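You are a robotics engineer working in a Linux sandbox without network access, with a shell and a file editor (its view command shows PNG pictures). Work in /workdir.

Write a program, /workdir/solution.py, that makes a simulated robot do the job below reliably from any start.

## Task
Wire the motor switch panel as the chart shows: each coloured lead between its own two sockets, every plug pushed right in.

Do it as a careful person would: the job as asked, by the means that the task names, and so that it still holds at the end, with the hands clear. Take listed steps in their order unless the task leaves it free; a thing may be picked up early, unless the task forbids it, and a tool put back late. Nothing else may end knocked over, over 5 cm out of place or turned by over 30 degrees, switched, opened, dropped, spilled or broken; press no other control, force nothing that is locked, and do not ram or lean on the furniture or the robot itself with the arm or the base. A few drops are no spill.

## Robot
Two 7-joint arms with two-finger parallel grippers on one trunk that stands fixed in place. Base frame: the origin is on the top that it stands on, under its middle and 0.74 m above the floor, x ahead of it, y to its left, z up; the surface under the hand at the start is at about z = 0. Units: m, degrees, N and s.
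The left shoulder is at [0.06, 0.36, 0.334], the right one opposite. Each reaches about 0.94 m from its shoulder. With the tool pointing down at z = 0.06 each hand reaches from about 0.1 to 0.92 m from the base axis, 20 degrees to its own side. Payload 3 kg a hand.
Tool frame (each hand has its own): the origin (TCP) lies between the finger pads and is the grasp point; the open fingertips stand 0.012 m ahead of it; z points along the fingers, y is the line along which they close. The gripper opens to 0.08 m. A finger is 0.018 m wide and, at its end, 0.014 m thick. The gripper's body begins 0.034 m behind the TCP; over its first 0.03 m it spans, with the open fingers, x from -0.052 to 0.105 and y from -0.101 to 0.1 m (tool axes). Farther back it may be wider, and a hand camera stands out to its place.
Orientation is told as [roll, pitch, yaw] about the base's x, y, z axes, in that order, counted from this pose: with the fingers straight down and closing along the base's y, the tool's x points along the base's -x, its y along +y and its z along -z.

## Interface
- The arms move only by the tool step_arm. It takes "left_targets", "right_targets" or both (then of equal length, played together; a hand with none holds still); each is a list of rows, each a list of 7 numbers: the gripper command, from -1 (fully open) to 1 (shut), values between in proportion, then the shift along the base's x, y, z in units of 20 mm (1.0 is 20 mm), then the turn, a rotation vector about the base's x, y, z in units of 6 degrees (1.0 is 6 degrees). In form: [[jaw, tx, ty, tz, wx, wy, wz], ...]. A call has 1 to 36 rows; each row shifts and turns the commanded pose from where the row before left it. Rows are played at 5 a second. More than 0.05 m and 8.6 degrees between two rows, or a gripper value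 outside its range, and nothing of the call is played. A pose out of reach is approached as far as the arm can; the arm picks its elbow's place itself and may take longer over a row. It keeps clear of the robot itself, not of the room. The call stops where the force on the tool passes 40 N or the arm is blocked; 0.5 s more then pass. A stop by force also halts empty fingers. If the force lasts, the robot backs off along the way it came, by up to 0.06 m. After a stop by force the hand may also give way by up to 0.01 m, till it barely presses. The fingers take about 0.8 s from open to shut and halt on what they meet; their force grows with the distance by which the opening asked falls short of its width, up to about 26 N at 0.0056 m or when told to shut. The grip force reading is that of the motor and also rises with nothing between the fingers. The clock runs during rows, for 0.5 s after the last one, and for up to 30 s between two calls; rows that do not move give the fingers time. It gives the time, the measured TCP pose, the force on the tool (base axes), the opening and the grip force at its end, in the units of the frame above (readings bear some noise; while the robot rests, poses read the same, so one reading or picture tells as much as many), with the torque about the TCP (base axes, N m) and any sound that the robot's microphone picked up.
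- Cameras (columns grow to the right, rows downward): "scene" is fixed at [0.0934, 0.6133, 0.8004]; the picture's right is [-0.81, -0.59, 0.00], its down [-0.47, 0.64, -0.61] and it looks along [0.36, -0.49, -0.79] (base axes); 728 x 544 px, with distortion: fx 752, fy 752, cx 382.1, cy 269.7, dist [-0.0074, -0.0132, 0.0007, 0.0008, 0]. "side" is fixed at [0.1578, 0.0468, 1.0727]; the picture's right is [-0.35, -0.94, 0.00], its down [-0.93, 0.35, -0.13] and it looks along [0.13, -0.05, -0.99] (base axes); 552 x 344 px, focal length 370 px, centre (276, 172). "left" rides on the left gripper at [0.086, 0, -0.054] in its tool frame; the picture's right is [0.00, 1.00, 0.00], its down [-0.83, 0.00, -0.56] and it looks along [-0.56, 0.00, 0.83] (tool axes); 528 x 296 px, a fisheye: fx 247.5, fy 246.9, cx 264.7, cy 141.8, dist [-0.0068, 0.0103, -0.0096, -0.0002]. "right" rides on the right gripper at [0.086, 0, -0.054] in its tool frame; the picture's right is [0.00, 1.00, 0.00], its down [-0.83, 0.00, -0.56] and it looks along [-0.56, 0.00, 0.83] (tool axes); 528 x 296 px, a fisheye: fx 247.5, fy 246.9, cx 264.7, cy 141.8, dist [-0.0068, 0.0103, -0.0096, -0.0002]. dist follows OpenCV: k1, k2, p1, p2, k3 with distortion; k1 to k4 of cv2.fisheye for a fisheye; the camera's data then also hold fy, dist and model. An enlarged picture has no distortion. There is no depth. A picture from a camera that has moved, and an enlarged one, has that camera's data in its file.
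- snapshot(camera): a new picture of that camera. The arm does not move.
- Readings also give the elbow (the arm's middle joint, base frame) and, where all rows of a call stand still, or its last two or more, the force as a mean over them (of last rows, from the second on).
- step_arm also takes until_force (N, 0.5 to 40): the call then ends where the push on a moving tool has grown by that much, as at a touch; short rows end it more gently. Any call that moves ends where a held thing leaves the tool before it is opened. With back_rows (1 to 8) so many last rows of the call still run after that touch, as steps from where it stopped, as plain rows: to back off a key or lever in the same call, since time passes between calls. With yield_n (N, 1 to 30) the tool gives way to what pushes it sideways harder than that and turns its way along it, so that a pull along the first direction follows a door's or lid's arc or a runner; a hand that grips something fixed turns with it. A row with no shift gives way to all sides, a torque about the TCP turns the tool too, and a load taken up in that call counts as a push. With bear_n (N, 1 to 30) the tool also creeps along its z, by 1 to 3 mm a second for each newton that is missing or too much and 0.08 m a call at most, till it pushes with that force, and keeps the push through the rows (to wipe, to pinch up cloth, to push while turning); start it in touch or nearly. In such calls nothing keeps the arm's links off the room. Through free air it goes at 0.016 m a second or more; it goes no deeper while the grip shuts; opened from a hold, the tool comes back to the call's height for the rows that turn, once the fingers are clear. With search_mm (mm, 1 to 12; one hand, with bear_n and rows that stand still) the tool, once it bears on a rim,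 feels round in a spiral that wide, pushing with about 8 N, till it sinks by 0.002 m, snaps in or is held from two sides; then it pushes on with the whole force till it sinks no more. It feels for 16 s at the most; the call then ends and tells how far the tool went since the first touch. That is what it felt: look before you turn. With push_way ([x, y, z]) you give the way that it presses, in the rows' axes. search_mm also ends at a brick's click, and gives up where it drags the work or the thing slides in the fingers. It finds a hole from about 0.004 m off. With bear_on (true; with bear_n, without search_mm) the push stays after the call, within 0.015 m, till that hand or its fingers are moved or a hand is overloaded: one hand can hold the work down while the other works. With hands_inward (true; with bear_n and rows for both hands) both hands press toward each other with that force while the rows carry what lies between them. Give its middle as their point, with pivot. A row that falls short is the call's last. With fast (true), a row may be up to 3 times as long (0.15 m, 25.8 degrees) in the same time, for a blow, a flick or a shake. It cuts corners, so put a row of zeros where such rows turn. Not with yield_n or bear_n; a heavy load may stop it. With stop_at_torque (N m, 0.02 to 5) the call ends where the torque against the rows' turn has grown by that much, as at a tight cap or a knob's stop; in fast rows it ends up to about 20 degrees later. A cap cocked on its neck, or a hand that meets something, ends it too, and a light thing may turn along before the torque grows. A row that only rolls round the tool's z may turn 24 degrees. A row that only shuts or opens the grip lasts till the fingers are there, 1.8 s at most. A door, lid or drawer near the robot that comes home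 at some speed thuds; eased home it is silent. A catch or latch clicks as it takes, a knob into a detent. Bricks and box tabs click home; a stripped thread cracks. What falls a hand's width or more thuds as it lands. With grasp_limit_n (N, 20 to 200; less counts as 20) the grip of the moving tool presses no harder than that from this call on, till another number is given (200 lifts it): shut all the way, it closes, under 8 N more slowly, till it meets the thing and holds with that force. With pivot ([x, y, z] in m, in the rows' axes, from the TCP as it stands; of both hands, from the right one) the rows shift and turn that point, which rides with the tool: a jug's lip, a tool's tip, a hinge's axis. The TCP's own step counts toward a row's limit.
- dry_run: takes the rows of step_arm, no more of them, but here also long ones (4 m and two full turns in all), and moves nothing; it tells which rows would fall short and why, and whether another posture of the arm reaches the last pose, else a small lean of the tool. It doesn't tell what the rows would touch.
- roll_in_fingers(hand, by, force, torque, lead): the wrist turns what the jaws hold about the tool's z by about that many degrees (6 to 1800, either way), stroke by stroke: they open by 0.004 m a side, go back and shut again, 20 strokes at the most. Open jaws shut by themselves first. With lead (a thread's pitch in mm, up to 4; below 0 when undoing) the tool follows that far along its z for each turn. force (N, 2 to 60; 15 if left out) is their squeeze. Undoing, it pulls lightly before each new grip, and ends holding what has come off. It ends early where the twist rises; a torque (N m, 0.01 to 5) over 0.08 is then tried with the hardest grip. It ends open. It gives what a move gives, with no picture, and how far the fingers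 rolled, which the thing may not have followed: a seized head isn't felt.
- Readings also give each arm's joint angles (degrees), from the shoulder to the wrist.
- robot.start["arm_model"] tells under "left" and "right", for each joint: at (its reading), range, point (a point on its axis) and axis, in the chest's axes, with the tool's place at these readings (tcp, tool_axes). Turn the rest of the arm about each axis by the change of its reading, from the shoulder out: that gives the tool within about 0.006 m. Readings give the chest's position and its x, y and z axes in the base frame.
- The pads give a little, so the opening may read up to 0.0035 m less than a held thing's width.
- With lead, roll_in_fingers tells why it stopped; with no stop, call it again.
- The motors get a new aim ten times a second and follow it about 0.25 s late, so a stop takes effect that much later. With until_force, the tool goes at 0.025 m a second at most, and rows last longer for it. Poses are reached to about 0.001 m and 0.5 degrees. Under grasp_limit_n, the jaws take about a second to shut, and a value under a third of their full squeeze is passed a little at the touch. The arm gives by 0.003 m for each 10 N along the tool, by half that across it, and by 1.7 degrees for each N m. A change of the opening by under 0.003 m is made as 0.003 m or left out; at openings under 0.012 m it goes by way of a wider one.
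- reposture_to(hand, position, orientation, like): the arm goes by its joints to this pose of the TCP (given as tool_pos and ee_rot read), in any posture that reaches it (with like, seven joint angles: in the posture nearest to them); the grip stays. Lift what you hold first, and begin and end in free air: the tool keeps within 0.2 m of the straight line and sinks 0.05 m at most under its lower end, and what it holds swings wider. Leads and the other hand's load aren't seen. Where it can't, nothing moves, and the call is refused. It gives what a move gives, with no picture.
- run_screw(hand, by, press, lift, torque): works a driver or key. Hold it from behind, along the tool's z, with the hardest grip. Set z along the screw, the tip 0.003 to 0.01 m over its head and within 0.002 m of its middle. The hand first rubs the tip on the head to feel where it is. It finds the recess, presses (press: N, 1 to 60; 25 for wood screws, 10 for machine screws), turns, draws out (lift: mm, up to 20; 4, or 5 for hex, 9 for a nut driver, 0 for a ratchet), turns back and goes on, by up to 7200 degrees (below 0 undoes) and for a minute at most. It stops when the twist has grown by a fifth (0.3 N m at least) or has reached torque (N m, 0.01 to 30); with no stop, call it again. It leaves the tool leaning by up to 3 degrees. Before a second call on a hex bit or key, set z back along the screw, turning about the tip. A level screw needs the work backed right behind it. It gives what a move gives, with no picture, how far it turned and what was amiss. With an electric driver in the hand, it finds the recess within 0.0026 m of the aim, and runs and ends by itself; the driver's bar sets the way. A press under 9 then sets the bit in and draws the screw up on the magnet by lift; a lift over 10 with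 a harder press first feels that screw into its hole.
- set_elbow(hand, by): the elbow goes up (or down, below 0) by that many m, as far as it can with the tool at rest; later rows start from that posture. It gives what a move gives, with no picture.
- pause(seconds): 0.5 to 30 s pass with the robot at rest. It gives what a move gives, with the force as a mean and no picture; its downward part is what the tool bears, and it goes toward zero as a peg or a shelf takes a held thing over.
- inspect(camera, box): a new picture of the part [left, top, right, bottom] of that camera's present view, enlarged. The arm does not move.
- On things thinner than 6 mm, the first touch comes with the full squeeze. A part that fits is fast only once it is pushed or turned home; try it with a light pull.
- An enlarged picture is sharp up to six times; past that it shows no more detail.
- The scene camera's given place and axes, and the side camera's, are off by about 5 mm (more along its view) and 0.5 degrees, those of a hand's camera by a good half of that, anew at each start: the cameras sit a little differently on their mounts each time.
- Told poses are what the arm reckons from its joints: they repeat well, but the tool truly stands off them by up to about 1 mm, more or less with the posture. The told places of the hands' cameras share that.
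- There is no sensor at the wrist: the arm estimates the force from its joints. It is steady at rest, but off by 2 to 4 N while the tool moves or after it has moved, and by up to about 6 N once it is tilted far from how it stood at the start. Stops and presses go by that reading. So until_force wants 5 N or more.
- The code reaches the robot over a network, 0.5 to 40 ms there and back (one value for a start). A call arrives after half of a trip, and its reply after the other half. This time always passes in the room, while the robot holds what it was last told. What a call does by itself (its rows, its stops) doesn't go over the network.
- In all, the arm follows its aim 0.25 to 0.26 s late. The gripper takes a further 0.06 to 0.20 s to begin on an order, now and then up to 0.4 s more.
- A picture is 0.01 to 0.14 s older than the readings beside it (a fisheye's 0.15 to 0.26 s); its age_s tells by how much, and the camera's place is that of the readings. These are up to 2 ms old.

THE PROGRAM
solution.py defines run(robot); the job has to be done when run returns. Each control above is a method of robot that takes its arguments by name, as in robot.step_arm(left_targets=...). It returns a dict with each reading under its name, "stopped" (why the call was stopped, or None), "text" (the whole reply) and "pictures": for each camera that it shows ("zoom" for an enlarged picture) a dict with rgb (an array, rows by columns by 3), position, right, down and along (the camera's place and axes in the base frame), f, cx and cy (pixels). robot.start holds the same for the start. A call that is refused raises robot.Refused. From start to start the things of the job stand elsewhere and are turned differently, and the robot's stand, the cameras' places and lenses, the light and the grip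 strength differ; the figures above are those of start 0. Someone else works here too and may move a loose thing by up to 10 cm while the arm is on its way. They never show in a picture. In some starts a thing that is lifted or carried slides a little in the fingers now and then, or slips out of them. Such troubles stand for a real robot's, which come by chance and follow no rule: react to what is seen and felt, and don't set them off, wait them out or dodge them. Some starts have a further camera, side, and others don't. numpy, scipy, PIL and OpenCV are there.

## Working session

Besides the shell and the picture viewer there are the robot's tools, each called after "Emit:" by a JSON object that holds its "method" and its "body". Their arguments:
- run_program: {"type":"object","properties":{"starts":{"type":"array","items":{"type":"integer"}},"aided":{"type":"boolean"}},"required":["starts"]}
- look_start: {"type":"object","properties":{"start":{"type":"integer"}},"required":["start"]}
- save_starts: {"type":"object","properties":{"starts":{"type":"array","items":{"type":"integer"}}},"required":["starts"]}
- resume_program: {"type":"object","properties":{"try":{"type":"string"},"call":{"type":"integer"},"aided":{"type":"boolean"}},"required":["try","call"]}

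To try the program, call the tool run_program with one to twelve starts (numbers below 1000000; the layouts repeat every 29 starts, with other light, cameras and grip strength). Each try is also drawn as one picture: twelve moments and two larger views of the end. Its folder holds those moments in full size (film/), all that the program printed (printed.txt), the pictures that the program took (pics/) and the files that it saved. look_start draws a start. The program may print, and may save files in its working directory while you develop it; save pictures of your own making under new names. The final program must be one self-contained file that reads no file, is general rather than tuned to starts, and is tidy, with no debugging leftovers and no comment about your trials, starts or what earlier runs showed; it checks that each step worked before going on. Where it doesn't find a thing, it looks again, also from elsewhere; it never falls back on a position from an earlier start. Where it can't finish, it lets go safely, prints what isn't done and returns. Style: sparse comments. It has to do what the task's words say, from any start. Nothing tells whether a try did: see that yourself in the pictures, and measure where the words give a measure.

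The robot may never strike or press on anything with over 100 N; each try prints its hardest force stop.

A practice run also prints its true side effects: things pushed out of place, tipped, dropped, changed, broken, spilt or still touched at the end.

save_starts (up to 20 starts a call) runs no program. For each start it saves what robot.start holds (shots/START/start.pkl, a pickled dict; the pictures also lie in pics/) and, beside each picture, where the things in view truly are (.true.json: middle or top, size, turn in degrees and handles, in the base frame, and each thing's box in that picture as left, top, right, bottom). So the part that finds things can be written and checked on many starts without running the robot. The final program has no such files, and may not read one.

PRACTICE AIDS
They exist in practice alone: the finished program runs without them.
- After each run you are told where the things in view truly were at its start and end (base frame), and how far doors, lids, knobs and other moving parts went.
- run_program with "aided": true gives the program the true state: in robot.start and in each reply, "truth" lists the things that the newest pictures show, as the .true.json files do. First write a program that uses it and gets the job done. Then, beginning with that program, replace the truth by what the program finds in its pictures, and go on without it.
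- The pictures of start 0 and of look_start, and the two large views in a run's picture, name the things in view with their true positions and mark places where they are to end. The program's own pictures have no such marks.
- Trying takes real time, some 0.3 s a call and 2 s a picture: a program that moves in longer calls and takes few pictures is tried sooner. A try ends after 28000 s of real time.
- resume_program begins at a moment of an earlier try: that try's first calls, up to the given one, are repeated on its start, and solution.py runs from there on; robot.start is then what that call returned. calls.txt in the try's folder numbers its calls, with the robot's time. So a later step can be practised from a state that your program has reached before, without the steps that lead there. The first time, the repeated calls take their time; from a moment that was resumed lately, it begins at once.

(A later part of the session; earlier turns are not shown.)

```bash
cd /workdir; cat src/e_leads.py src/f_survey.py src/g_arms.py
```

```text
def colour_maps(view, table, ignore):
    """For each lead colour, and for the bare table, a picture that is 1 on it and 0 elsewhere."""
    ratio = cv2.GaussianBlur(view.rgb, (0, 0), 0.5) / table
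    grey = ratio.mean(2)
    plain = (np.ptp(ratio, axis=2) < 0.16 * grey) & ~ignore
    light = np.ones_like(grey)
    for tolerance, sigma in ((0.55, 6), (0.22, 3)):
        weight = (plain & (np.abs(np.log(grey / light + 1e-3)) < tolerance)).astype(np.float32)
        level, share = (cv2.resize(cv2.GaussianBlur(cv2.resize(image, None, None, 0.25, 0.25, cv2.INTER_AREA),
                                                    (0, 0), sigma), grey.shape[::-1])
                        for image in (weight * grey, weight))
        light = (level + 0.01 * light) / (share + 0.01)
    red, green, blue = np.moveaxis(ratio / light[..., None], -1, 0)
    top, low = np.maximum(np.maximum(red, green), blue), np.minimum(np.minimum(red, green), blue)
    tint = np.maximum(np.abs(green - 0.6 * red - 0.4 * blue) - 0.035, 0.4 * (top - low - 0.24))
    maps = {"red": (red - np.maximum(green, blue)) / (0.4 * red + 0.1),
            "blue": np.minimum((blue - green) / (0.35 * blue + 0.15), (1.2 - red) / 0.5),
            "white": np.minimum(np.minimum((blue - 1.05) / 0.55, (red - 0.7) / 0.4), (green - 0.9) / 0.45),
            "yellow": (np.minimum(red, 2.2 * green - 1.1 * red) - blue) / (0.45 * green + 0.15),
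            "black": (0.82 - red + np.minimum(blue - red, 0.15) - 5 * np.maximum(tint, 0)) / 0.5,
            "green": np.minimum(green - red, 0.6 * (green - red) + green - blue) / (0.4 * green + 0.12),
            "bare": 1.0 * ((top - low < 0.2) & (low > 0.6) & (top < 1.3))}
    return {colour: np.where(ignore, 0, np.clip(image, 0, 1)).astype(np.float32) for colour, image in maps.items()}


def outline_table():
    """Rows of station, radius, angle round the axis (0 is the side) and outward lean along the axis."""
    rows = [(s, BARREL, a, 0) for s in np.linspace(-0.015, 0.008, 6) for a in (0, np.pi)]
    rows += [(FRONT - 0.0002, BARREL - 0.0001, a, 1) for a in np.radians([35, 48, 60, 120, 132, 145])]
    rows += [(REAR + 0.0007, BARREL - 0.0002, a, 1) for a in np.radians([-25, -38, -142, -155])]
    rows += [(s, r, a, 0) for s, r in ((-0.0235, 0.0031), (-0.0255, 0.0028)) for a in (0, np.pi)]
    return np.array(rows).T


def arc(station, radius, start, stop, count):
    return np.array([(station, radius, a, 1) for a in np.radians(np.linspace(start, stop, count))]).T


OUTLINE = outline_table()
FLANKS = OUTLINE[:, OUTLINE[0] < FRONT - 0.001]
FRONT_RIM = arc(FRONT, BARREL, 30, 150, 12)
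REAR_GLEAM = arc(REAR + 0.00135, BARREL - 0.001, 55, 125, 8)
PIN_END = np.array([(TIP - 0.0015, 0.0017, a, 0) for a in (0, np.pi)]).T


def plug_axis(poses):
    """Pin direction of poses (x, y, z, yaw, rise)."""
    yaw, rise = poses[..., 3], poses[..., 4]
    return np.stack([np.cos(yaw) * np.cos(rise), np.sin(yaw) * np.cos(rise), np.sin(rise)], -1)


def plug_outline(view, poses, table=OUTLINE):
    """Points on the outline of plugs as the view sees them, and the outward directions there."""
    station, radius, angle, lean = table[..., None]
    axis = plug_axis(poses)[:, None]
    middle = poses[:, None, :3] + station * axis
    ray = middle - view.origin
    ray /= np.linalg.norm(ray, axis=-1, keepdims=True)
    side = np.cross(axis, ray)
    side /= np.linalg.norm(side, axis=-1, keepdims=True) + 1e-9
    ahead, rim = np.cross(ray, side), np.cross(side, axis)
    squash = (rim * ahead).sum(-1, keepdims=True)
    points = middle + radius * (np.cos(angle) * side + np.sin(angle) * np.sign(squash) * rim)
    outward = np.cos(angle) * (1 - lean + lean * (np.abs(squash) + 0.15)) * side + np.sin(angle) * ahead
    return points, outward / np.linalg.norm(outward, axis=-1, keepdims=True)


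def plug_score(view, image, poses, margin):
    """About 1 where a plug of the image's colour has that pose."""
    points, outward = plug_outline(view, poses)
    edges = view.sample(image, points - margin * outward) - view.sample(image, points + margin * outward)
    axis = plug_axis(poses)[:, None]
    side = np.cross(UP, axis)

    def level(stations, offset=0.0):
        return view.sample(image, poses[:, None, :3] + np.array(stations)[:, None] * axis + offset * side)

    def thread(stations):
        return np.max([level(stations, offset) for offset in (-0.003, 0, 0.003)], 0).mean(1)

    body = level([-0.022, -0.014, -0.006, 0.002, 0.007]).mean(1)
    return 0.6 * edges.mean(1) + 0.25 * body + 0.15 * (thread([-0.033, -0.039]) - thread([0.031, 0.035]))


def girth(view, image, pose):
    """About 1 where the image's colour is as wide as a plug's barrel there, much less on a cable."""
    points, outward = plug_outline(view, pose[None], OUTLINE[:, :12])
    return view.sample(image, points - 0.002 * outward).reshape(-1, 2).min(1).mean()


def log_colours(view, margin):
    return np.log(cv2.GaussianBlur(view.rgb, (0, 0), 0.6 * margin * view.focal[0] / 0.1) + 12)


def across(view, image, poses, table, offsets):
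    """Values of the image at these offsets from the outlines of plugs."""
    points, outward = plug_outline(view, poses, table)
    return [view.sample(image, points + offset * outward) for offset in offsets]


def fit_held_plug(view, backed, expected):
    """Pose of the plug between the pads, and how well its outline shows.
    In the picture backed the hand holds it before a gold ring, which sets off its front rim."""
    basis = np.zeros((4, 5))
    basis[:, :3] = [unit(expected[3]), unit(expected[3] + np.pi / 2), UP, -0.5 * GRIP_AT * UP]
    basis[3, 4] = 1
    weight = np.where((FLANKS[3] == 0) & (FLANKS[0] > -0.012), 0.3, 1.0)
    ray = (expected[:3] - view.origin) / np.linalg.norm(expected[:3] - view.origin)

    def scorer(margin):
        image = log_colours(view, margin)
        image = np.dstack([image, np.clip((log_colours(backed, margin) - image) @ np.float32([1, 0, -1]), 0, 0.6)])

        def score(changes):
            poses = expected + changes @ basis
            flanks = np.subtract(*across(view, image, poses, FLANKS, (-margin, margin)))
            flanks = np.linalg.norm(flanks[..., :3], axis=-1)
            rim = np.subtract(*across(view, image, poses, FRONT_RIM, (margin, -margin)))
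            front = np.linalg.norm(rim[..., :3].reshape(len(poses), 2, -1, 3).mean(2), axis=-1).min(1)
            inner, ridge, outer = across(view, image, poses, REAR_GLEAM, (-0.0007, 0, 0.0007))
            gleam = (ridge - 0.35 * inner - 0.65 * outer)[..., :3].mean((1, 2))
            gold = (np.subtract(*across(view, image, poses, PIN_END, (-0.001, 0.0012))) @ [1, 0, -1, 0]).min(1).clip(0)
            pin_shows = np.clip((np.arccos(plug_axis(poses) @ ray) - 0.5) / 0.12, 0, 1)
            doubt = np.log1p((changes / [0.004, 0.001, 0.001, 0.07]) ** 2) @ [0.02, 0.01, 0.04, 0.01]
            return (0.4 * np.tanh(flanks / 0.35) @ weight / weight.sum() + 0.3 * front / (front + 0.1)
                    + 0.6 * rim[..., 3].mean(1) + 0.3 * np.tanh(gleam / 0.25)
                    + 0.2 * pin_shows * (np.tanh(gold / 0.25) - 0.4) - doubt - 1.5 * changes[:, 3] ** 2)
        return score

    change, _ = search(scorer(0.0005), np.zeros(4), [0.012, 0.0008, 0.005, 0.35], [17, 3, 21, 23], rounds=1)
    change, score = search(scorer(0.0003), change, [0.002, 0.0007, 0.001, 0.05], [9, 7, 9, 9], rounds=2)
    return expected + change @ basis, score


def find_seated_plug(view, image, panel, v):
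    """Pose of a plug of the image's colour in the socket at v, and its score."""
    return search(lambda poses: plug_score(view, image, poses, 0.0013), panel.pose(-0.005 - FRONT, v, SOCKET_Z),
                  [0.008, 0.003, 0, 0, 0], [17, 7, 1, 1, 1], rounds=2)


def fit_seated_plug(view, rough):
    """The same pose, exactly, from an enlarged picture."""
    image = log_colours(view, 0.0002)

    def score(poses):
        edges = np.subtract(*across(view, image, poses, FLANKS, (-0.0005, 0.0005)))
        return np.tanh(np.linalg.norm(edges, axis=-1) / 0.5).mean(1)

    return search(score, rough, [0.007, 0.002, 0, 0, 0], [57, 17, 1, 1, 1], rounds=2)[0]


def shortfalls(depths):
    """By how much plugs stand proud of the line of their deepest neighbours, where they do."""
    vs, values = SOCKETS[list(depths)], np.array(list(depths.values()))
    if len(depths) < 4:
        gaps = TIP - FRONT - 0.002 - values
    else:
        tilted = [values - slope * vs for slope in np.linspace(-0.012, 0.012, 49)]
        gaps = min((line.max() - line for line in tilted), key=sum)
    return {socket: gap for socket, gap in zip(depths, gaps) if gap > 0.0011}


def box(xs, ys, zs):
    return lattice(*[np.linspace(a, b, 7) for a, b in (xs, ys, zs)]).reshape(-1, 3)


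# The gripper's body, the box at its front and its camera, in tool axes.
HAND_BODY = np.concatenate([lattice([-0.02, 0, 0.02], np.linspace(-0.1, 0.1, 21), [-0.034, -0.06]).reshape(-1, 3),
                            box((-0.052, -0.027), (-0.047, 0.047), (-0.044, -0.07)),
                            box((0.07, 0.09), (-0.025, 0.025), (-0.047, -0.08)),
                            box((0.09, 0.105), (-0.025, 0.025), (-0.06, -0.08))])


def shadow(view, solids):
    """Mask of the picture's parts that these clouds of points cover."""
    mask = np.zeros(view.rgb.shape[:2], np.uint8)
    for points in solids:
        points = points[(points - view.origin) @ view.axes[2] > 0.005]
        if len(points):
            cv2.fillConvexPoly(mask, cv2.convexHull(view.project(points).round().astype(np.int32)), 1)
    return mask > 0


class Survey:
    """What lies on the table, on a grid in the panel's frame."""
    STEP = 0.002
    US, VS = np.arange(-0.33, 0.15, STEP), np.arange(-0.68, 0.68, STEP)

    def __init__(self, panel, views, hidden):
        """hidden lists solids that are not to be taken for leads."""
        self.panel, self.views, self.maps = panel, views, []
        self.grid = lattice(self.US, self.VS, [0.004])[:, :, 0]
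        spots, ranges = panel.place(self.grid), []
        for view in views:
            unlit = ndimage.binary_opening(view.rgb.max(2) < 14, iterations=2)
            ignore = shadow(view, hidden) | ndimage.binary_dilation(unlit, iterations=5)
            seen = view.sample(1 - ignore.astype(np.float32), spots) > 0.5
            table = np.median(view.sample(view.rgb, spots[seen & (spots[..., 0] > 0.16)]), 0)
            self.maps.append(colour_maps(view, table, ignore))
            ranges.append(np.linalg.norm(spots - view.origin, axis=-1) + 10 * ~seen)
        self.source = np.argmin(ranges, 0)
        self.ink = {name: np.choose(self.source, [view.sample(maps[name], spots)
                                                  for view, maps in zip(views, self.maps)])
                    for name in self.maps[0]}
        self.bare = self.ink.pop("bare")
        self.on_table = (cv2.blur(self.bare, (27, 27)) > 0.3) & (spots[..., 0] > 0.125)
        self.on_table &= ~self.zone((0, 1), (-PANEL_HALF, PANEL_HALF))
        self.found, self.parking = {}, {}

    def at(self, layer, points):
        cells = (self.panel.local(points)[..., :2] - [self.US[0], self.VS[0]]) / self.STEP
        return ndimage.map_coordinates(layer, np.moveaxis(cells, -1, 0), order=1)

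    def zone(self, us, vs):
        u, v = self.grid[..., 0], self.grid[..., 1]
        return (u > min(us)) & (u < max(us)) & (v > min(vs)) & (v < max(vs))

    def lead(self, colour):
        """Mask of a lead, without specks and thin dark seams of the table."""
        mask = (self.ink[colour] > 0.5) & self.on_table
        labels, count = ndimage.label(mask, np.ones((3, 3)))
        body = cv2.blur(self.ink[colour], (3, 3)) > 0.55
        return np.r_[False, ndimage.sum(body, labels, np.arange(count) + 1) >= 12][labels]

    def plugs(self, colour):
        """Poses (x, y, z, yaw, rise) of a lead's loose plugs, the clearest first."""
        if colour not in self.found:
            plugs = self.found[colour] = []
            for _, pose in sorted(self.plug_candidates(colour), key=first, reverse=True):
                taken = [p[:3] + s * plug_axis(p) for p in plugs for s in np.arange(-0.04, 0.02, 0.004)]
                if all(np.linalg.norm(pose[:3] - 0.004 * plug_axis(pose) - t) > 0.009 for t in taken):
                    plugs.append(pose)
        return self.found[colour]

    def plug_candidates(self, colour):
        thick = cv2.GaussianBlur(self.ink[colour], (0, 0), 2.2) * self.on_table
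        for _ in range(7):
            cell = np.unravel_index(thick.argmax(), thick.shape)
            if thick[cell] < 0.45:
                break
            view, image = self.views[self.source[cell]], self.maps[self.source[cell]][colour]
            x, y, _ = spot = self.panel.place(self.grid[cell])
            margin = max(0.0013, 1.5 * np.linalg.norm(spot - view.origin) / view.focal[0])

            def fit(poses):
                return plug_score(view, image, poses, margin)

            pose, _ = search(fit, [x, y, BARREL, 0, 0], [0.012, 0.012, 0, np.pi, 0], [9, 9, 1, 29, 1], rounds=1)
            pose, score = search(fit, pose, [0.004, 0.004, 0, 0.2, 0], [9, 9, 1, 9, 1], rounds=2)
            if score > 0.55 and girth(view, image, pose) > 0.5:
                yield score, pose
            thick[np.linalg.norm(self.grid - self.grid[cell], axis=-1) < 0.013] = 0

    def loose_lead(self, colour):
        """Mask of a lead that lies on the table, without marks of its colour far from its plugs."""
        ends = [self.panel.local(pose[:3]) for pose in self.plugs(colour)[:2]]
        if len(ends) < 2:
            return self.lead(colour)
        return self.lead(colour) & (sum(np.linalg.norm(self.grid - end, axis=-1) for end in ends) < 0.4)

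    def cable_spots(self, colour):
        """Stretches of free cable behind the plugs, as poses of a plug that would be gripped there."""
        ink = self.ink[colour] * self.lead(colour)
        thick = cv2.GaussianBlur(ink, (0, 0), 2.2)
        ends, spots = self.panel.place(self.grid[thick > 0.85 * thick.max()]), self.panel.place(self.grid[ink > 0.7])
        if not len(spots):
            return []
        yaws = np.linspace(-np.pi, np.pi, 36, endpoint=False)
        along = np.array([unit(yaw) for yaw in yaws])[:, None]
        line = spots[:, None, None] + np.linspace(-0.012, 0.012, 7)[:, None] * along
        aside = 0.007 * np.cross(UP, along)
        ridge = (self.at(ink, line) - self.at(ink, line + aside) - self.at(ink, line - aside)).mean(-1)
        found = []
        for i in np.argsort(-ridge.max(1)):
            to_end = min(ends - spots[i], key=np.linalg.norm)
            yaw = yaws[np.argmax(ridge[i] + 0.01 * np.sign(along[:, 0] @ to_end))]
            middle = spots[i] - GRIP_AT * unit(yaw)
            if ridge[i].max() > 0.5 and 0.022 < np.linalg.norm(to_end) < 0.09:
                if all(np.linalg.norm(middle[:2] - pose[:2]) > 0.015 for pose in found):
                    found.append(np.r_[middle[:2], BARREL, yaw, 0])
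        return found

    def cover(self, upper, lower):
        """How clearly one lead lies across another: it interrupts the other's colour."""
        below, spanned = self.ink[lower], 0.0
        for angle in np.linspace(0, np.pi, 8, endpoint=False):
            shift = 3 * unit(angle)[:2]
            ends = [cv2.warpAffine(below, np.c_[np.eye(2), side * shift], below.shape[::-1]) for side in (-1, 1)]
            spanned = np.maximum(spanned, np.minimum(*ends))
        return float((np.maximum(spanned - below - 0.2, 0) * self.ink[upper] * self.loose_lead(upper)).sum())


def board_solids(panel):
    return [panel.place(box((-0.012, PANEL_DEPTH), (v, v + PANEL_HALF / 3), (0, 0.014)))
            for v in np.linspace(-PANEL_HALF, PANEL_HALF, 6, endpoint=False)]


def housing_solids(panel, filled):
    """The housings on the board and the plugs in them, as clouds of points."""
    solids = [box((-0.002, PANEL_DEPTH), (v, v + 0.1), (0, 0.085)) for v in np.arange(-0.3, 0.25, 0.1)]
    solids += [box((0.02, PANEL_DEPTH), (v, v + 0.1), (0.08, 0.1)) for v in np.arange(-0.2, 0.25, 0.1)]
    solids += [box((0.02, PANEL_DEPTH), (-0.3, -0.19), (0.08, 0.13))]
    solids += [box((-0.04, 0), (v - 0.009, v + 0.009), (0.041, 0.059)) for v in SOCKETS[list(filled)]]
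    return [panel.place(points) for points in solids]


def finger_solids(position, axes, opening):
    inner = opening / 2 - 0.002
    parts = [box((-0.011, 0.011), (side * inner, side * (inner + reach)), zs)
             for side in (-1, 1) for reach, zs in ((0.018, (-0.008, 0.012)), (0.031, (-0.035, -0.006)))]
    parts += [box((-0.02, 0.02), (y, y + 0.05), (-0.04, -0.03)) for y in (-0.1, -0.05, 0.0, 0.05)]
    return [position + points @ axes.T for points in parts]


def wrist_places(hand, poses):
    """Distances of the wrist from the arm's own shoulder and from the other shoulder's axis, and its bend."""
    yaw, pitch = poses[..., 3], poses[..., 4]
    tool = -np.stack([np.sin(pitch) * np.cos(yaw), np.sin(pitch) * np.sin(yaw), np.cos(pitch)], -1)
    own, far = (poses[..., :3] - 0.207 * tool - SHOULDER * [1, side * SIDES[hand], 1] for side in (1, -1))
    along, across = (own * tool).sum(-1), np.linalg.norm(np.cross(own, tool), axis=-1) - 0.088
    spans = np.hypot(along, across)
    opening = np.arccos(np.clip((spans ** 2 + FOREARM ** 2 - UPPER_ARM ** 2) / (2 * spans * FOREARM), -1, 1))
    return spans, np.linalg.norm(far[..., :2], axis=-1), np.arctan2(across, along) - opening - 0.2


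def strain(hand, path):
    """Zero in the middle of the arm's reach, 3 at its limits, high where only a twisted arm gets, else infinite."""
    poses = np.linspace(path[:-1], path[1:], 5)
    spans, gaps, bends = wrist_places(hand, poses)
    near, far = (0.28 - spans.min()) / 0.055, max(0.0, (spans.max() - 0.65) / 0.05, (0.245 - gaps.min()) / 0.04)
    if near > 2.2 or far > 1.25:
        return np.inf
    twist = np.maximum(0.42 - spans, 0) * (3 + 14 * np.maximum(np.abs(poses[..., 3]) - 0.5, 0))
    return 2 * max(near, far) ** 2 + 8 * (near > 1.25) + twist.max() + 4 * max(0.0, 0.25 - bends.min())


def eased(hand, pose):
    """The pose, leant just enough to be well within the arm's reach."""
    leant = pose + np.outer(np.outer(np.arange(0, 0.56, 0.05), [1, -1]), [0, 0, 0, 0, 1])
    leant = leant[np.abs(leant[:, 4]) <= max(0.36, abs(pose[4]))]
    spans, gaps, _ = wrist_places(hand, leant)
    return leant[np.argmin(np.maximum(np.abs(spans - 0.47), 0.22) + np.maximum(0.24 - gaps, 0))]


class Arms:
    """Moves the hands through poses (x, y, z, yaw, pitch) and takes their pictures."""

    def __init__(self, robot):
        self.robot, self.state, self.sounds = robot, robot.start, set()
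        self.opening = dict.fromkeys(HANDS, 0.08)
        self.mount = dict.fromkeys(HANDS, np.zeros((2, 3)))
        self.aim, self.aim_axes = dict.fromkeys(HANDS, np.zeros(5)), {}
        for hand in HANDS:
            self.take_up(hand)

    def frame(self, hand):
        roll, pitch, yaw = np.radians(self.state[hand + "_ee_rot"])
        return np.array(self.state[hand + "_tool_pos"]), attitude(yaw, pitch, roll)

    def width(self, hand):
        return self.state[hand + "_gripper_width"]

    def force(self, hand):
        return np.array(self.state[hand + "_force"])

    def lag(self, hand):
        """From where the hand is to where it is aimed."""
        return self.aim[hand][:3] - self.frame(hand)[0]

    def shifted(self, hand, shift):
        return self.aim[hand] + np.r_[shift, 0, 0]

    def take_up(self, hand):
        """Makes the measured pose the one that the next rows start from."""
        position, self.aim_axes[hand] = self.frame(hand)
        _, pitch, yaw = np.radians(self.state[hand + "_ee_rot"])
        self.aim[hand] = np.r_[position, self.aim[hand][3] + wrap(yaw - self.aim[hand][3]), pitch]

    def rows(self, paths, step, turn, settle=0, smooth=1):
        """Rows for step_arm. smooth spreads each change of speed, also at the end of a call, over that many rows."""
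        tracks = {}
        for hand, path in paths.items():
            poses, jaw = [self.aim[hand]], 1 - self.opening[hand] / 0.04
            for goal in path:
                change = goal - poses[-1]
                count = int(max(np.linalg.norm(change[:3]) / step, np.linalg.norm(change[3:]) / turn)) + 1
                poses += list(np.linspace(poses[-1], goal, count + 1)[1:])
            repeats = np.ones(len(poses), int)
            repeats[::CALL_ROWS + 1 - smooth] = repeats[-1] = smooth
            poses = np.lib.stride_tricks.sliding_window_view(np.repeat(poses, repeats, 0), smooth, 0).mean(-1)
            axes = [self.aim_axes[hand]] + [attitude(*pose[3:]) for pose in poses[1:]]
            spins = [Rotation.from_matrix(b @ a.T).as_rotvec(degrees=True) for a, b in zip(axes, axes[1:])]
            tracks[hand] = [np.r_[jaw, shift[:3] / 0.02, spin / 6].tolist()
                            for shift, spin in zip(np.diff(poses, axis=0), spins)], [jaw] + [0.0] * 6
        length, rows = max(len(track) for track, _ in tracks.values()), {}
        for hand, (track, rest) in tracks.items():
            # A hand that goes toward the other one lets that one leave first.
            wait = (length - len(track)) * (SIDES[hand] * sum(row[2] for row in track) < 0)
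            rows[hand + "_targets"] = [rest] * wait + track + [rest] * (length - len(track) - wait + settle)
        return rows

    def can_reach(self, paths):
        try:
            return "every row is in reach" in self.robot.dry_run(**self.rows(paths, 0.2, 1.0))["text"]
        except self.robot.Refused:
            return False

    def order(self, control, **arguments):
        """Calls a control that moves the arms; returns why it was refused or cut short, or None."""
        try:
            self.state = control(**arguments)
        except self.robot.Refused as refusal:
            return str(refusal)
        self.sounds.update(sound for sound in ("snap", "pop") if sound in str(self.state.get("heard")))
        return self.state["stopped"] or ("out of reach" if "out of reach" in self.state["text"] else None)

    def play(self, paths, step=0.045, settle=0, smooth=1, **options):
        """Returns why the motion was stopped, or None."""
        rows = self.rows(paths, step, 0.11, settle, smooth)
        for start in range(0, max(map(len, rows.values())), CALL_ROWS):
            part = {key: track[start:start + CALL_ROWS] for key, track in rows.items()}
            stopped = self.order(self.robot.step_arm, **part, **options)
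            if stopped:
                for hand in paths:
                    self.take_up(hand)
                return stopped
        for hand, path in paths.items():
            if len(path):
                self.aim[hand], self.aim_axes[hand] = path[-1], attitude(*path[-1][3:])
        return None

    def move(self, paths, **options):
        """A motion that is to meet nothing on its way."""
        stopped = self.play(paths, **options)
        astray = {hand: path[-1:] for hand, path in paths.items()
                  if np.linalg.norm(self.lag(hand)) > 0.004 and np.linalg.norm(self.force(hand)) < 9}
        for hand in astray:
            self.take_up(hand)
        if astray:
            stopped = self.play(astray, settle=2)
        if stopped:
            raise Trouble(f"a motion was stopped: {stopped}")
        if max(np.linalg.norm(self.lag(hand)) for hand in paths) > 0.008:
            raise Trouble("a hand fell short")

    def is_twisted(self, hand):
        joints = self.state[hand + "_joint angles"]
        return max(abs(joints[2]), abs(joints[4])) > 45

    def reposture(self, hand, pose):
        """Goes to the pose in an easy posture; only in free air."""
        self.order(self.robot.reposture_to, hand=hand, position=pose[:3].tolist(),
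                   orientation=np.degrees([0, pose[4], wrap(pose[3])]).tolist(), like=EASY_POSTURE)
        self.aim[hand] = pose
        self.take_up(hand)

    def grip(self, hand, opening):
        self.opening[hand] = opening
        self.play({hand: []}, settle=1)

    def view(self, hand, box=None):
        if box is None:
            picture = self.robot.snapshot(camera=hand)["pictures"][hand]
        else:
            picture = self.robot.inspect(camera=hand, box=box)["pictures"]["zoom"]
        return View(picture, *self.mount[hand] @ self.frame(hand)[1].T)

    def fingers(self, hand):
        return finger_solids(*self.frame(hand), self.width(hand))
```

```bash
cd /workdir; cat src/h_plan.py
```

```text
# kind tells what is gripped: a loose "plug", the "cable", or a plug that is "seated" in the socket source.
# The rest of the lead lies to that side of it. The fingers come down run_in behind it and slide along it.
Hold = namedtuple("Hold", "kind pose side source run_in", defaults=(0, None, 0.0))
# A place in the panel's frame for what is gripped: before a socket, or on the table if socket is None.
Goal = namedtuple("Goal", "cost u v socket")
Move = namedtuple("Move", "hand colour hold goals grasp goal socket")

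# The hand's pitch, how far it grips behind the usual place, and the cost of doing so.
STANCES = ((0.0, 0.0, 0.0), (-0.13, 0.0, 0.4), (-0.25, 0.0, 0.8), (-0.25, 0.003, 1.8), (-0.32, 0.003, 3.0),
           (-0.3, 0.009, 2.0), (-0.42, 0.009, 3.0), (0.2, 0.0, 1.5), (0.38, 0.0, 2.5), (0.55, 0.0, 4.0))

# How a hanging lead is laid down: the hand's places (u, v toward the lead's side, z) from the goal's foot.
LAY_DOWN = ((0.05, 0.025, 0.23), (0.0, 0.0, 0.17), (-0.033, -0.007, 0.115), (-0.058, 0.0, 0.06))


def grasp_pose(plug, pitch, back=0.0):
    rise = GRIP_Z - BARREL + 0.007 * abs(pitch)
    return np.r_[plug[:3] + (GRIP_AT - back + rise * np.tan(pitch)) * unit(plug[3]) + rise * UP, plug[3], pitch]


def opening_for(skew):
    return OPENING - 2 * BARREL + (2 * BARREL + 0.018 * abs(np.sin(skew))) / np.cos(skew)


def approach_path(move):
    """Down to where the hand's camera looks closely at what is to be gripped."""
    x, y, _ = move.grasp[:3] - 0.01 * unit(move.grasp[3])
    return [eased(move.hand, np.array([x, y, z, move.grasp[3], max(move.grasp[4], 0)])) for z in (0.185, 0.105)]


def landing(hold, grasp):
    return grasp - np.r_[hold.run_in * unit(hold.pose[3]), 0, 0]


def likeness(move, miss):
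    """Cost of repeating parts of a move that went wrong."""
    same_hand = move.hand == miss.hand
    cost = 1.5 * (same_hand and move.socket is not None and move.socket == miss.socket)
    if np.linalg.norm(move.hold.pose[:3] - miss.hold.pose[:3]) < 0.01:
        cost += 1.5 + same_hand * (1 + (move.grasp[4] == miss.grasp[4])) + 3 * (move.hold.run_in == miss.hold.run_in)
    return cost


def aside(hand):
    return np.array([0.32, SIDES[hand] * 0.64, CARRY_Z, 0.0, 0.0])


class Planner:
    """Decides which lead to take next, by what, with which hand, and where to."""

    def __init__(self, panel, wiring):
        self.panel, self.wiring = panel, wiring
        self.order = sorted(COLOURS, key=lambda c: (not self.is_long(c), np.abs(self.span(c)).max()))
        self.filled = {}
        self.tries = Counter()
        self.misses = []
        # A cable keeps a kink behind the plug that it hung from, and lies down best if that one is taken again.
        self.hung_by = {}

    def free_sockets(self, colour):
        return [socket for socket in self.wiring[colour] if socket not in self.filled]

    def span(self, colour):
        return SOCKETS[self.wiring[colour]][::-1]

    def is_long(self, colour):
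        return np.ptp(self.span(colour)) > 0.2

    def lane_cost(self, colour, v):
        """How much a plug laid down at v would come to lie on other leads that are wired by then."""
        earlier = {socket: c for c in self.order[:self.order.index(colour)] for socket in self.wiring[c]}
        gaps = [1.0]
        for socket, wired in {**earlier, **self.filled}.items():
            low, high = (SOCKETS[socket],) * 2 if self.is_long(wired) else self.span(wired)
            gaps += [max(low - v, v - high)] * (wired != colour)
        return np.clip((0.06 - min(gaps)) / 0.035, 0, 1)

    def blockers(self, survey, colour):
        """Loose leads where this one is to be laid, or on top of it."""
        low, high = self.span(colour)
        zone = survey.zone((-0.17, 0), (low - 0.035, high + 0.035))
        if not self.is_long(colour):
            lanes = [v + side * LEG_GAP for v in (low, high) for side in (-1, 1)]
            lane = min(lanes, key=lambda v: self.lane_cost(colour, v) + 0.2 * (not low < v < high))
            zone |= survey.zone((-0.2, 0), (min(low, lane) - 0.025, max(high, lane) + 0.025))
        loose = [c for c in COLOURS if c != colour and len(self.free_sockets(c)) == 2 and self.tries[c, "park"] < 4]
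        return [c for c in loose if (survey.loose_lead(c) & zone).sum() > 12 or survey.cover(c, colour) > 1.0]

    def agenda(self, survey):
        """Leads that could be taken now, the best first, and whether each only has to be put out of the way."""
        todo = [c for c in self.order if self.free_sockets(c)]
        ready = [c for c in todo if len(self.free_sockets(c)) == 1]
        for i, colour in enumerate(todo):
            low, high = self.span(colour)
            waits = any(self.is_long(c) or (self.span(c)[0] < high and self.span(c)[1] > low) for c in todo[:i])
            if colour not in ready and not waits and not self.blockers(survey, colour):
                ready.append(colour)
        blockers = self.blockers(survey, todo[0])
        order = sorted(blockers, key=lambda b: sum(survey.cover(c, b) for c in blockers if c != b))
        return [(c, False) for c in ready] + [(c, True) for c in order] + [(c, False) for c in todo if c not in ready]

    def hand_is_clear(self, pose):
        """Whether the gripper's body stays off the table, the panel and the plugs in it."""
        u, v, z = self.panel.local(pose[:3] + HAND_BODY @ attitude(*pose[3:]).T).T
        height = np.where((u > -0.003) & (u < PANEL_DEPTH) & (np.abs(v) < 0.3), 0.085, 0.016)
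        height[(u > 0.025) & (u < PANEL_DEPTH) & (v > 0.015) & (v < 0.18)] = 0.099
        height[(u > 0.025) & (u < PANEL_DEPTH) & (v > -0.3) & (v < -0.19)] = 0.132
        for socket in self.filled:
            height[(u > -0.031) & (u < -0.003) & (np.abs(v - SOCKETS[socket]) < 0.01)] = 0.057
        return bool((z > height).all())

    def fingers_are_clear(self, pose, opening):
        """Whether the fingertips come down past the panel's board and the stiff ends of the leads in it."""
        beside = opening / 2 + np.arange(-0.002, 0.018, 0.003)
        tips = lattice([-0.01, 0, 0.01], np.r_[beside, -beside], [0.012]).reshape(-1, 3)
        u, v, z = self.panel.local(pose[:3] + tips @ attitude(*pose[3:]).T).T
        board = (u > -0.014) & (np.abs(v) < PANEL_HALF + 0.003) & (z < 0.016)
        leads = (u > -0.055) & (np.abs(v[:, None] - SOCKETS[list(self.filled)]) < 0.003).any(1)
        return not ((board | leads) & (u < PANEL_DEPTH)).any()

    def crowding(self, survey, colour, kind, pose):
        """Cost of the other things that lie where the fingers are to come down."""
        spots = lattice(GRIP_AT + np.linspace(-0.011, 0.011, 12), np.arange(-0.025, 0.026, 0.002)).reshape(-1, 2)
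        points = pose[:3] + spots @ [unit(pose[3]), unit(pose[3] + np.pi / 2)]
        beside = np.abs(spots[:, 1]) > (0.012 if kind == "plug" else 0.008)
        ink = [survey.at(survey.ink[c] * survey.lead(c), points) * (c != colour or beside) for c in COLOURS]
        return np.max(ink, 0).sum() / 4

    def clear_grasp(self, hold, pitch, back):
        """A grasp with room for the hand, or None. Near the panel the hand stays squarer to it than the plug."""
        skew = wrap(hold.pose[3] - self.panel.yaw)
        for slack in np.sign(skew) * np.arange(0, min(abs(skew) + 0.25, 0.85), 0.1):
            grasp = grasp_pose(hold.pose, pitch, back) - [0, 0, 0, slack, 0]
            if all(self.fingers_are_clear(pose, opening_for(slack)) and self.hand_is_clear(pose)
                   for pose in (grasp, landing(hold, grasp))):
                return grasp
        return None

    def carry_legs(self, move, grasp):
        """Lift, transfer and way down to the goal. A loose lead is lifted clear, touches down with its
        far plug and is drawn backwards, so that this plug comes to lie flat beside the held one."""
        def at(u, v, z):
            return eased(move.hand, self.panel.pose(u, v, z, grasp[4]))

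        def above(z):
            back = np.clip(u0 + 0.05, 0, 0.03) * (abs(v0) < PANEL_HALF + 0.1) * min(z / 0.1, 1)
            return eased(move.hand, np.r_[grasp[:2] - back * self.panel.inward[:2], max(z, grasp[2]), grasp[3:]])

        (u0, v0, _), (u1, v1, _) = self.panel.local(np.array([grasp[:3], move.goal[:3]]))
        last = [move.goal + [0, 0, 0.02 * (move.socket is None), 0, 0]]
        if self.is_long(move.colour) or (move.hold.kind == "plug" and len(self.free_sockets(move.colour)) == 1):
            us = np.linspace(min(u0, -0.065), min(u1, -0.065), 4)
            return [], [], [above(0.05)] + [at(u, v, 0.085) for u, v in zip(us, np.linspace(v0, v1, 4))] + last
        lay_down = [(u1 + u, v1 + v * move.hold.side, z) for u, v, z in LAY_DOWN]
        land, lane, _ = lay_down[0]
        lift = [above(0.06), above(0.13), above(0.2), at(max(u0, -0.07), v0, CARRY_Z)]
        transfer = [at(-0.03, v0, CARRY_Z)] * int(u0 > -0.03) + [at(-0.03, lane, CARRY_Z), at(land, lane, CARRY_Z)]
        return lift, transfer, [at(*place) for place in lay_down] + last

    def route(self, move):
        """The poses up to the grasp, and those after it."""
        return ([*approach_path(move), landing(move.hold, move.grasp), move.grasp],
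                [*sum(self.carry_legs(move, move.grasp), []), move.goal])

    def seated_hold(self, socket, depth=TIP - FRONT):
        return Hold("seated", self.panel.pose(depth - TIP, SOCKETS[socket], SOCKET_Z), source=socket)

    def plug_holds(self, survey, colour, plug):
        """Straight down on a plug, or, where it is hemmed in, down behind it or before it."""
        def crowding(run_in):
            return self.crowding(survey, colour, "plug", plug - np.r_[run_in * unit(plug[3]), 0, 0])

        run_ins = [min(lengths, key=lambda length: crowding(length) + 30 * abs(length))
                   for lengths in ((0.02, 0.035, 0.05), (-0.012, -0.024, -0.036))]
        return [(crowding(0), Hold("plug", plug))] + [
            (3 + 0.3 * crowding(0) + crowding(run_in), Hold("plug", plug, run_in=run_in)) for run_in in run_ins]

    def holds(self, survey, colour):
        """Places to take a lead by, each with its cost."""
        free = self.free_sockets(colour)
        found = [hold for plug in survey.plugs(colour)[:len(free)] for hold in self.plug_holds(survey, colour, plug)]
        if len(free) == 2 or self.is_long(colour):
            spots = [(9 + 2 * self.tries[colour, "cable"] + self.crowding(survey, colour, "cable", pose),
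                      Hold("cable", pose)) for pose in survey.cable_spots(colour)]
            found += sorted(spots, key=first)[:4]
        else:
            found += [(14, self.seated_hold(socket)) for socket in self.wiring[colour] if socket in self.filled]
        lead = self.panel.place(survey.grid[survey.loose_lead(colour)])
        for cost, hold in found:
            across = np.clip((lead - hold.pose[:3]) @ unit(hold.pose[3] + np.pi / 2), -0.04, 0.04).sum()
            side = 1 if across > 0 else -1
            if hold.kind == "seated":
                side = self.hung_by.get(colour, 1) * (-1) ** self.tries[colour, "seated"]
            cost += 2 * (len(free) == 2 and side == -self.hung_by.get(colour, 0))
            yield cost, hold._replace(pose=np.r_[hold.pose[:3], wrap(hold.pose[3]), 0], side=side)

    def wiring_cost(self, colour, side, hand):
        """Cost of plugging a lead in with that hand if it lay handy, and the hand's pitch for that."""
        hold = Hold("plug", self.panel.pose(0.06, SIDES[hand] * 0.45, BARREL), side)
        ways = self.ways(colour, hold, self.socket_goals(colour, hold), [hand])
        return min(((cost, move.grasp[4]) for cost, move in ways), default=(np.inf, 0.0))

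    def fetching_cost(self, hand, u, v, pitch=0.0):
        low, high = (self.panel.pose(u - 0.02, v, z, pitch) for z in (GRIP_Z, 0.2))
        return strain(hand, [low, eased(hand, high)]) if self.hand_is_clear(low) else np.inf

    def parking_goals(self, survey, colour, side):
        """Free places beside the panel for a whole lead, from where it can be wired later."""
        free = np.maximum(survey.bare, ndimage.binary_dilation(survey.loose_lead(colour), iterations=3))
        wiring = [(hand, s != side, *self.wiring_cost(colour, s, hand)) for hand, s in product(HANDS, (-1, 1))]
        goals, efforts = [], []
        for u, v, sign in product((-0.1, -0.04, 0.02, 0.08), np.arange(0.38, 0.66, 0.03), (-1, 1)):
            vs = (sign * v - side * 0.045, sign * v + side * 0.1)
            if 0.36 < np.abs(vs).min() and np.abs(vs).max() < survey.VS[-1]:
                litter = 1 - free[survey.zone((u - 0.18, u + 0.04), vs)].mean()
                efforts.append({hand: self.fetching_cost(hand, u, sign * v) for hand in HANDS})
                later = min(cost + 2 * far + self.fetching_cost(hand, u, sign * v + far * side * LEG_GAP, pitch)
                            for hand, far, cost, pitch in wiring)
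                goals.append(Goal(300 * litter + 2 * abs(u + 0.04) + min(later, 18), u, sign * v, None))
        best = {goals[i] for hand, sign in product(HANDS, (-1, 1))
                for i in np.argsort([g.cost + e[hand] + 99 * (sign * g.v < 0) for g, e in zip(goals, efforts)])[:2]
                if goals[i].cost + efforts[i][hand] < 30}
        return sorted(best)

    def resting_goals(self, survey, colour, hold):
        """Places on the table. The long lead, and a lead with one plug in, are only drawn back from the panel."""
        u0, v0, _ = self.panel.local(hold.pose[:3])
        seated = [SOCKETS[socket] for socket in self.wiring[colour] if socket in self.filled]
        if self.is_long(colour):
            return [Goal(0, min(u0 - 0.04, -0.13) if u0 > -0.17 else -0.11, v0, None)]
        if hold.kind == "seated" or not seated:
            if (colour, hold.side) not in survey.parking:
                survey.parking[colour, hold.side] = self.parking_goals(survey, colour, hold.side)
            return [Goal(cost + abs(v - v0), u - 0.05 * (hold.kind == "cable"), v, None)
                    for cost, u, v, _ in survey.parking[colour, hold.side]]
        goals = [Goal(self.crowding(survey, colour, "plug", self.panel.pose(u, v, BARREL)) / 2
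                      + 15 * abs(v - v0) + 2 * self.lane_cost(colour, v), u, v, None)
                 for u, v in product((-0.072, -0.09), seated[0] + np.array([-0.07, -0.05, 0.05, 0.07]))]
        return sorted(goals, key=lambda goal: goal.cost)[:3]

    def socket_goals(self, colour, hold):
        v0 = self.panel.local(hold.pose[:3])[1]
        sockets = [s for s in self.wiring[colour] if s not in self.filled or s == hold.source]
        goals = []
        for socket in sockets:
            crossed = hold.side * (SOCKETS[sockets].mean() - SOCKETS[socket]) < 0
            if len(sockets) == 1:
                cost = 0
            elif self.is_long(colour):
                cost = 20 * crossed + 25 * abs(SOCKETS[socket] - v0) * (abs(SOCKETS[socket] - v0) < 0.2)
            else:
                cost = 1.5 * crossed + 30 * self.lane_cost(colour, SOCKETS[socket] + hold.side * LEG_GAP)
            cost += 3 * (self.tries[socket, "seated"] - min(self.tries[s, "seated"] for s in sockets))
            cost += 5 * self.tries[colour, "seated"] * (hold.kind == "seated")
            goals.append(Goal(cost, -TIP - STANDOFF, SOCKETS[socket], socket))
        return goals

    def ways(self, colour, hold, goals, hands=HANDS):
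        """Moves from this hold to one of the goals that leave room for the hand, each with its cost."""
        for pitch, back, extra in STANCES:
            grasp = self.clear_grasp(hold, pitch, back)
            if grasp is None:
                continue
            extra += 5 * abs(grasp[3] - hold.pose[3])
            extra += not self.hand_is_clear(grasp + np.r_[0.004 * self.panel.inward, 0, 0])
            grasp[3] = wrap(grasp[3])
            for cost, u, v, socket in goals:
                if socket is None:
                    goal = end = grasp_pose(self.panel.pose(u, v, BARREL + 0.001), pitch, back)
                else:
                    goal = grasp_pose(self.panel.pose(u, v, SOCKET_Z - 0.008 + 0.022 * pitch), pitch, back)
                    end = grasp_pose(self.panel.pose(0.005 - FRONT, v, SOCKET_Z), pitch, back)
                if (socket is not None and back > 0.005) or not self.hand_is_clear(end):
                    continue
                for hand, turns in product(hands, {0, -int(np.sign(grasp[3])) * int(abs(grasp[3]) > 1.5)}):
                    move = Move(hand, colour, hold, goals, grasp + [0, 0, 0, 2 * np.pi * turns, 0], goal, socket)
                    effort = strain(hand, sum(self.route(move), []) + [end]) + abs(turns)
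                    effort += max(0.0, -SIDES[hand] * grasp[1], -SIDES[hand] * goal[1])
                    yield cost + extra + effort + sum(likeness(move, miss) for miss in self.misses), move

    def moves(self, survey, colour, park):
        """Ways to get on with this lead, each with its cost."""
        for base, hold in self.holds(survey, colour):
            goals = [] if park or hold.kind == "cable" else self.socket_goals(colour, hold)
            detour = 0 if park else 5 + 4 * self.tries[colour, "park"]
            goals += [goal._replace(cost=goal.cost + detour) for goal in self.resting_goals(survey, colour, hold)]
            yield from ((base + cost, move) for cost, move in self.ways(colour, hold, goals))
```

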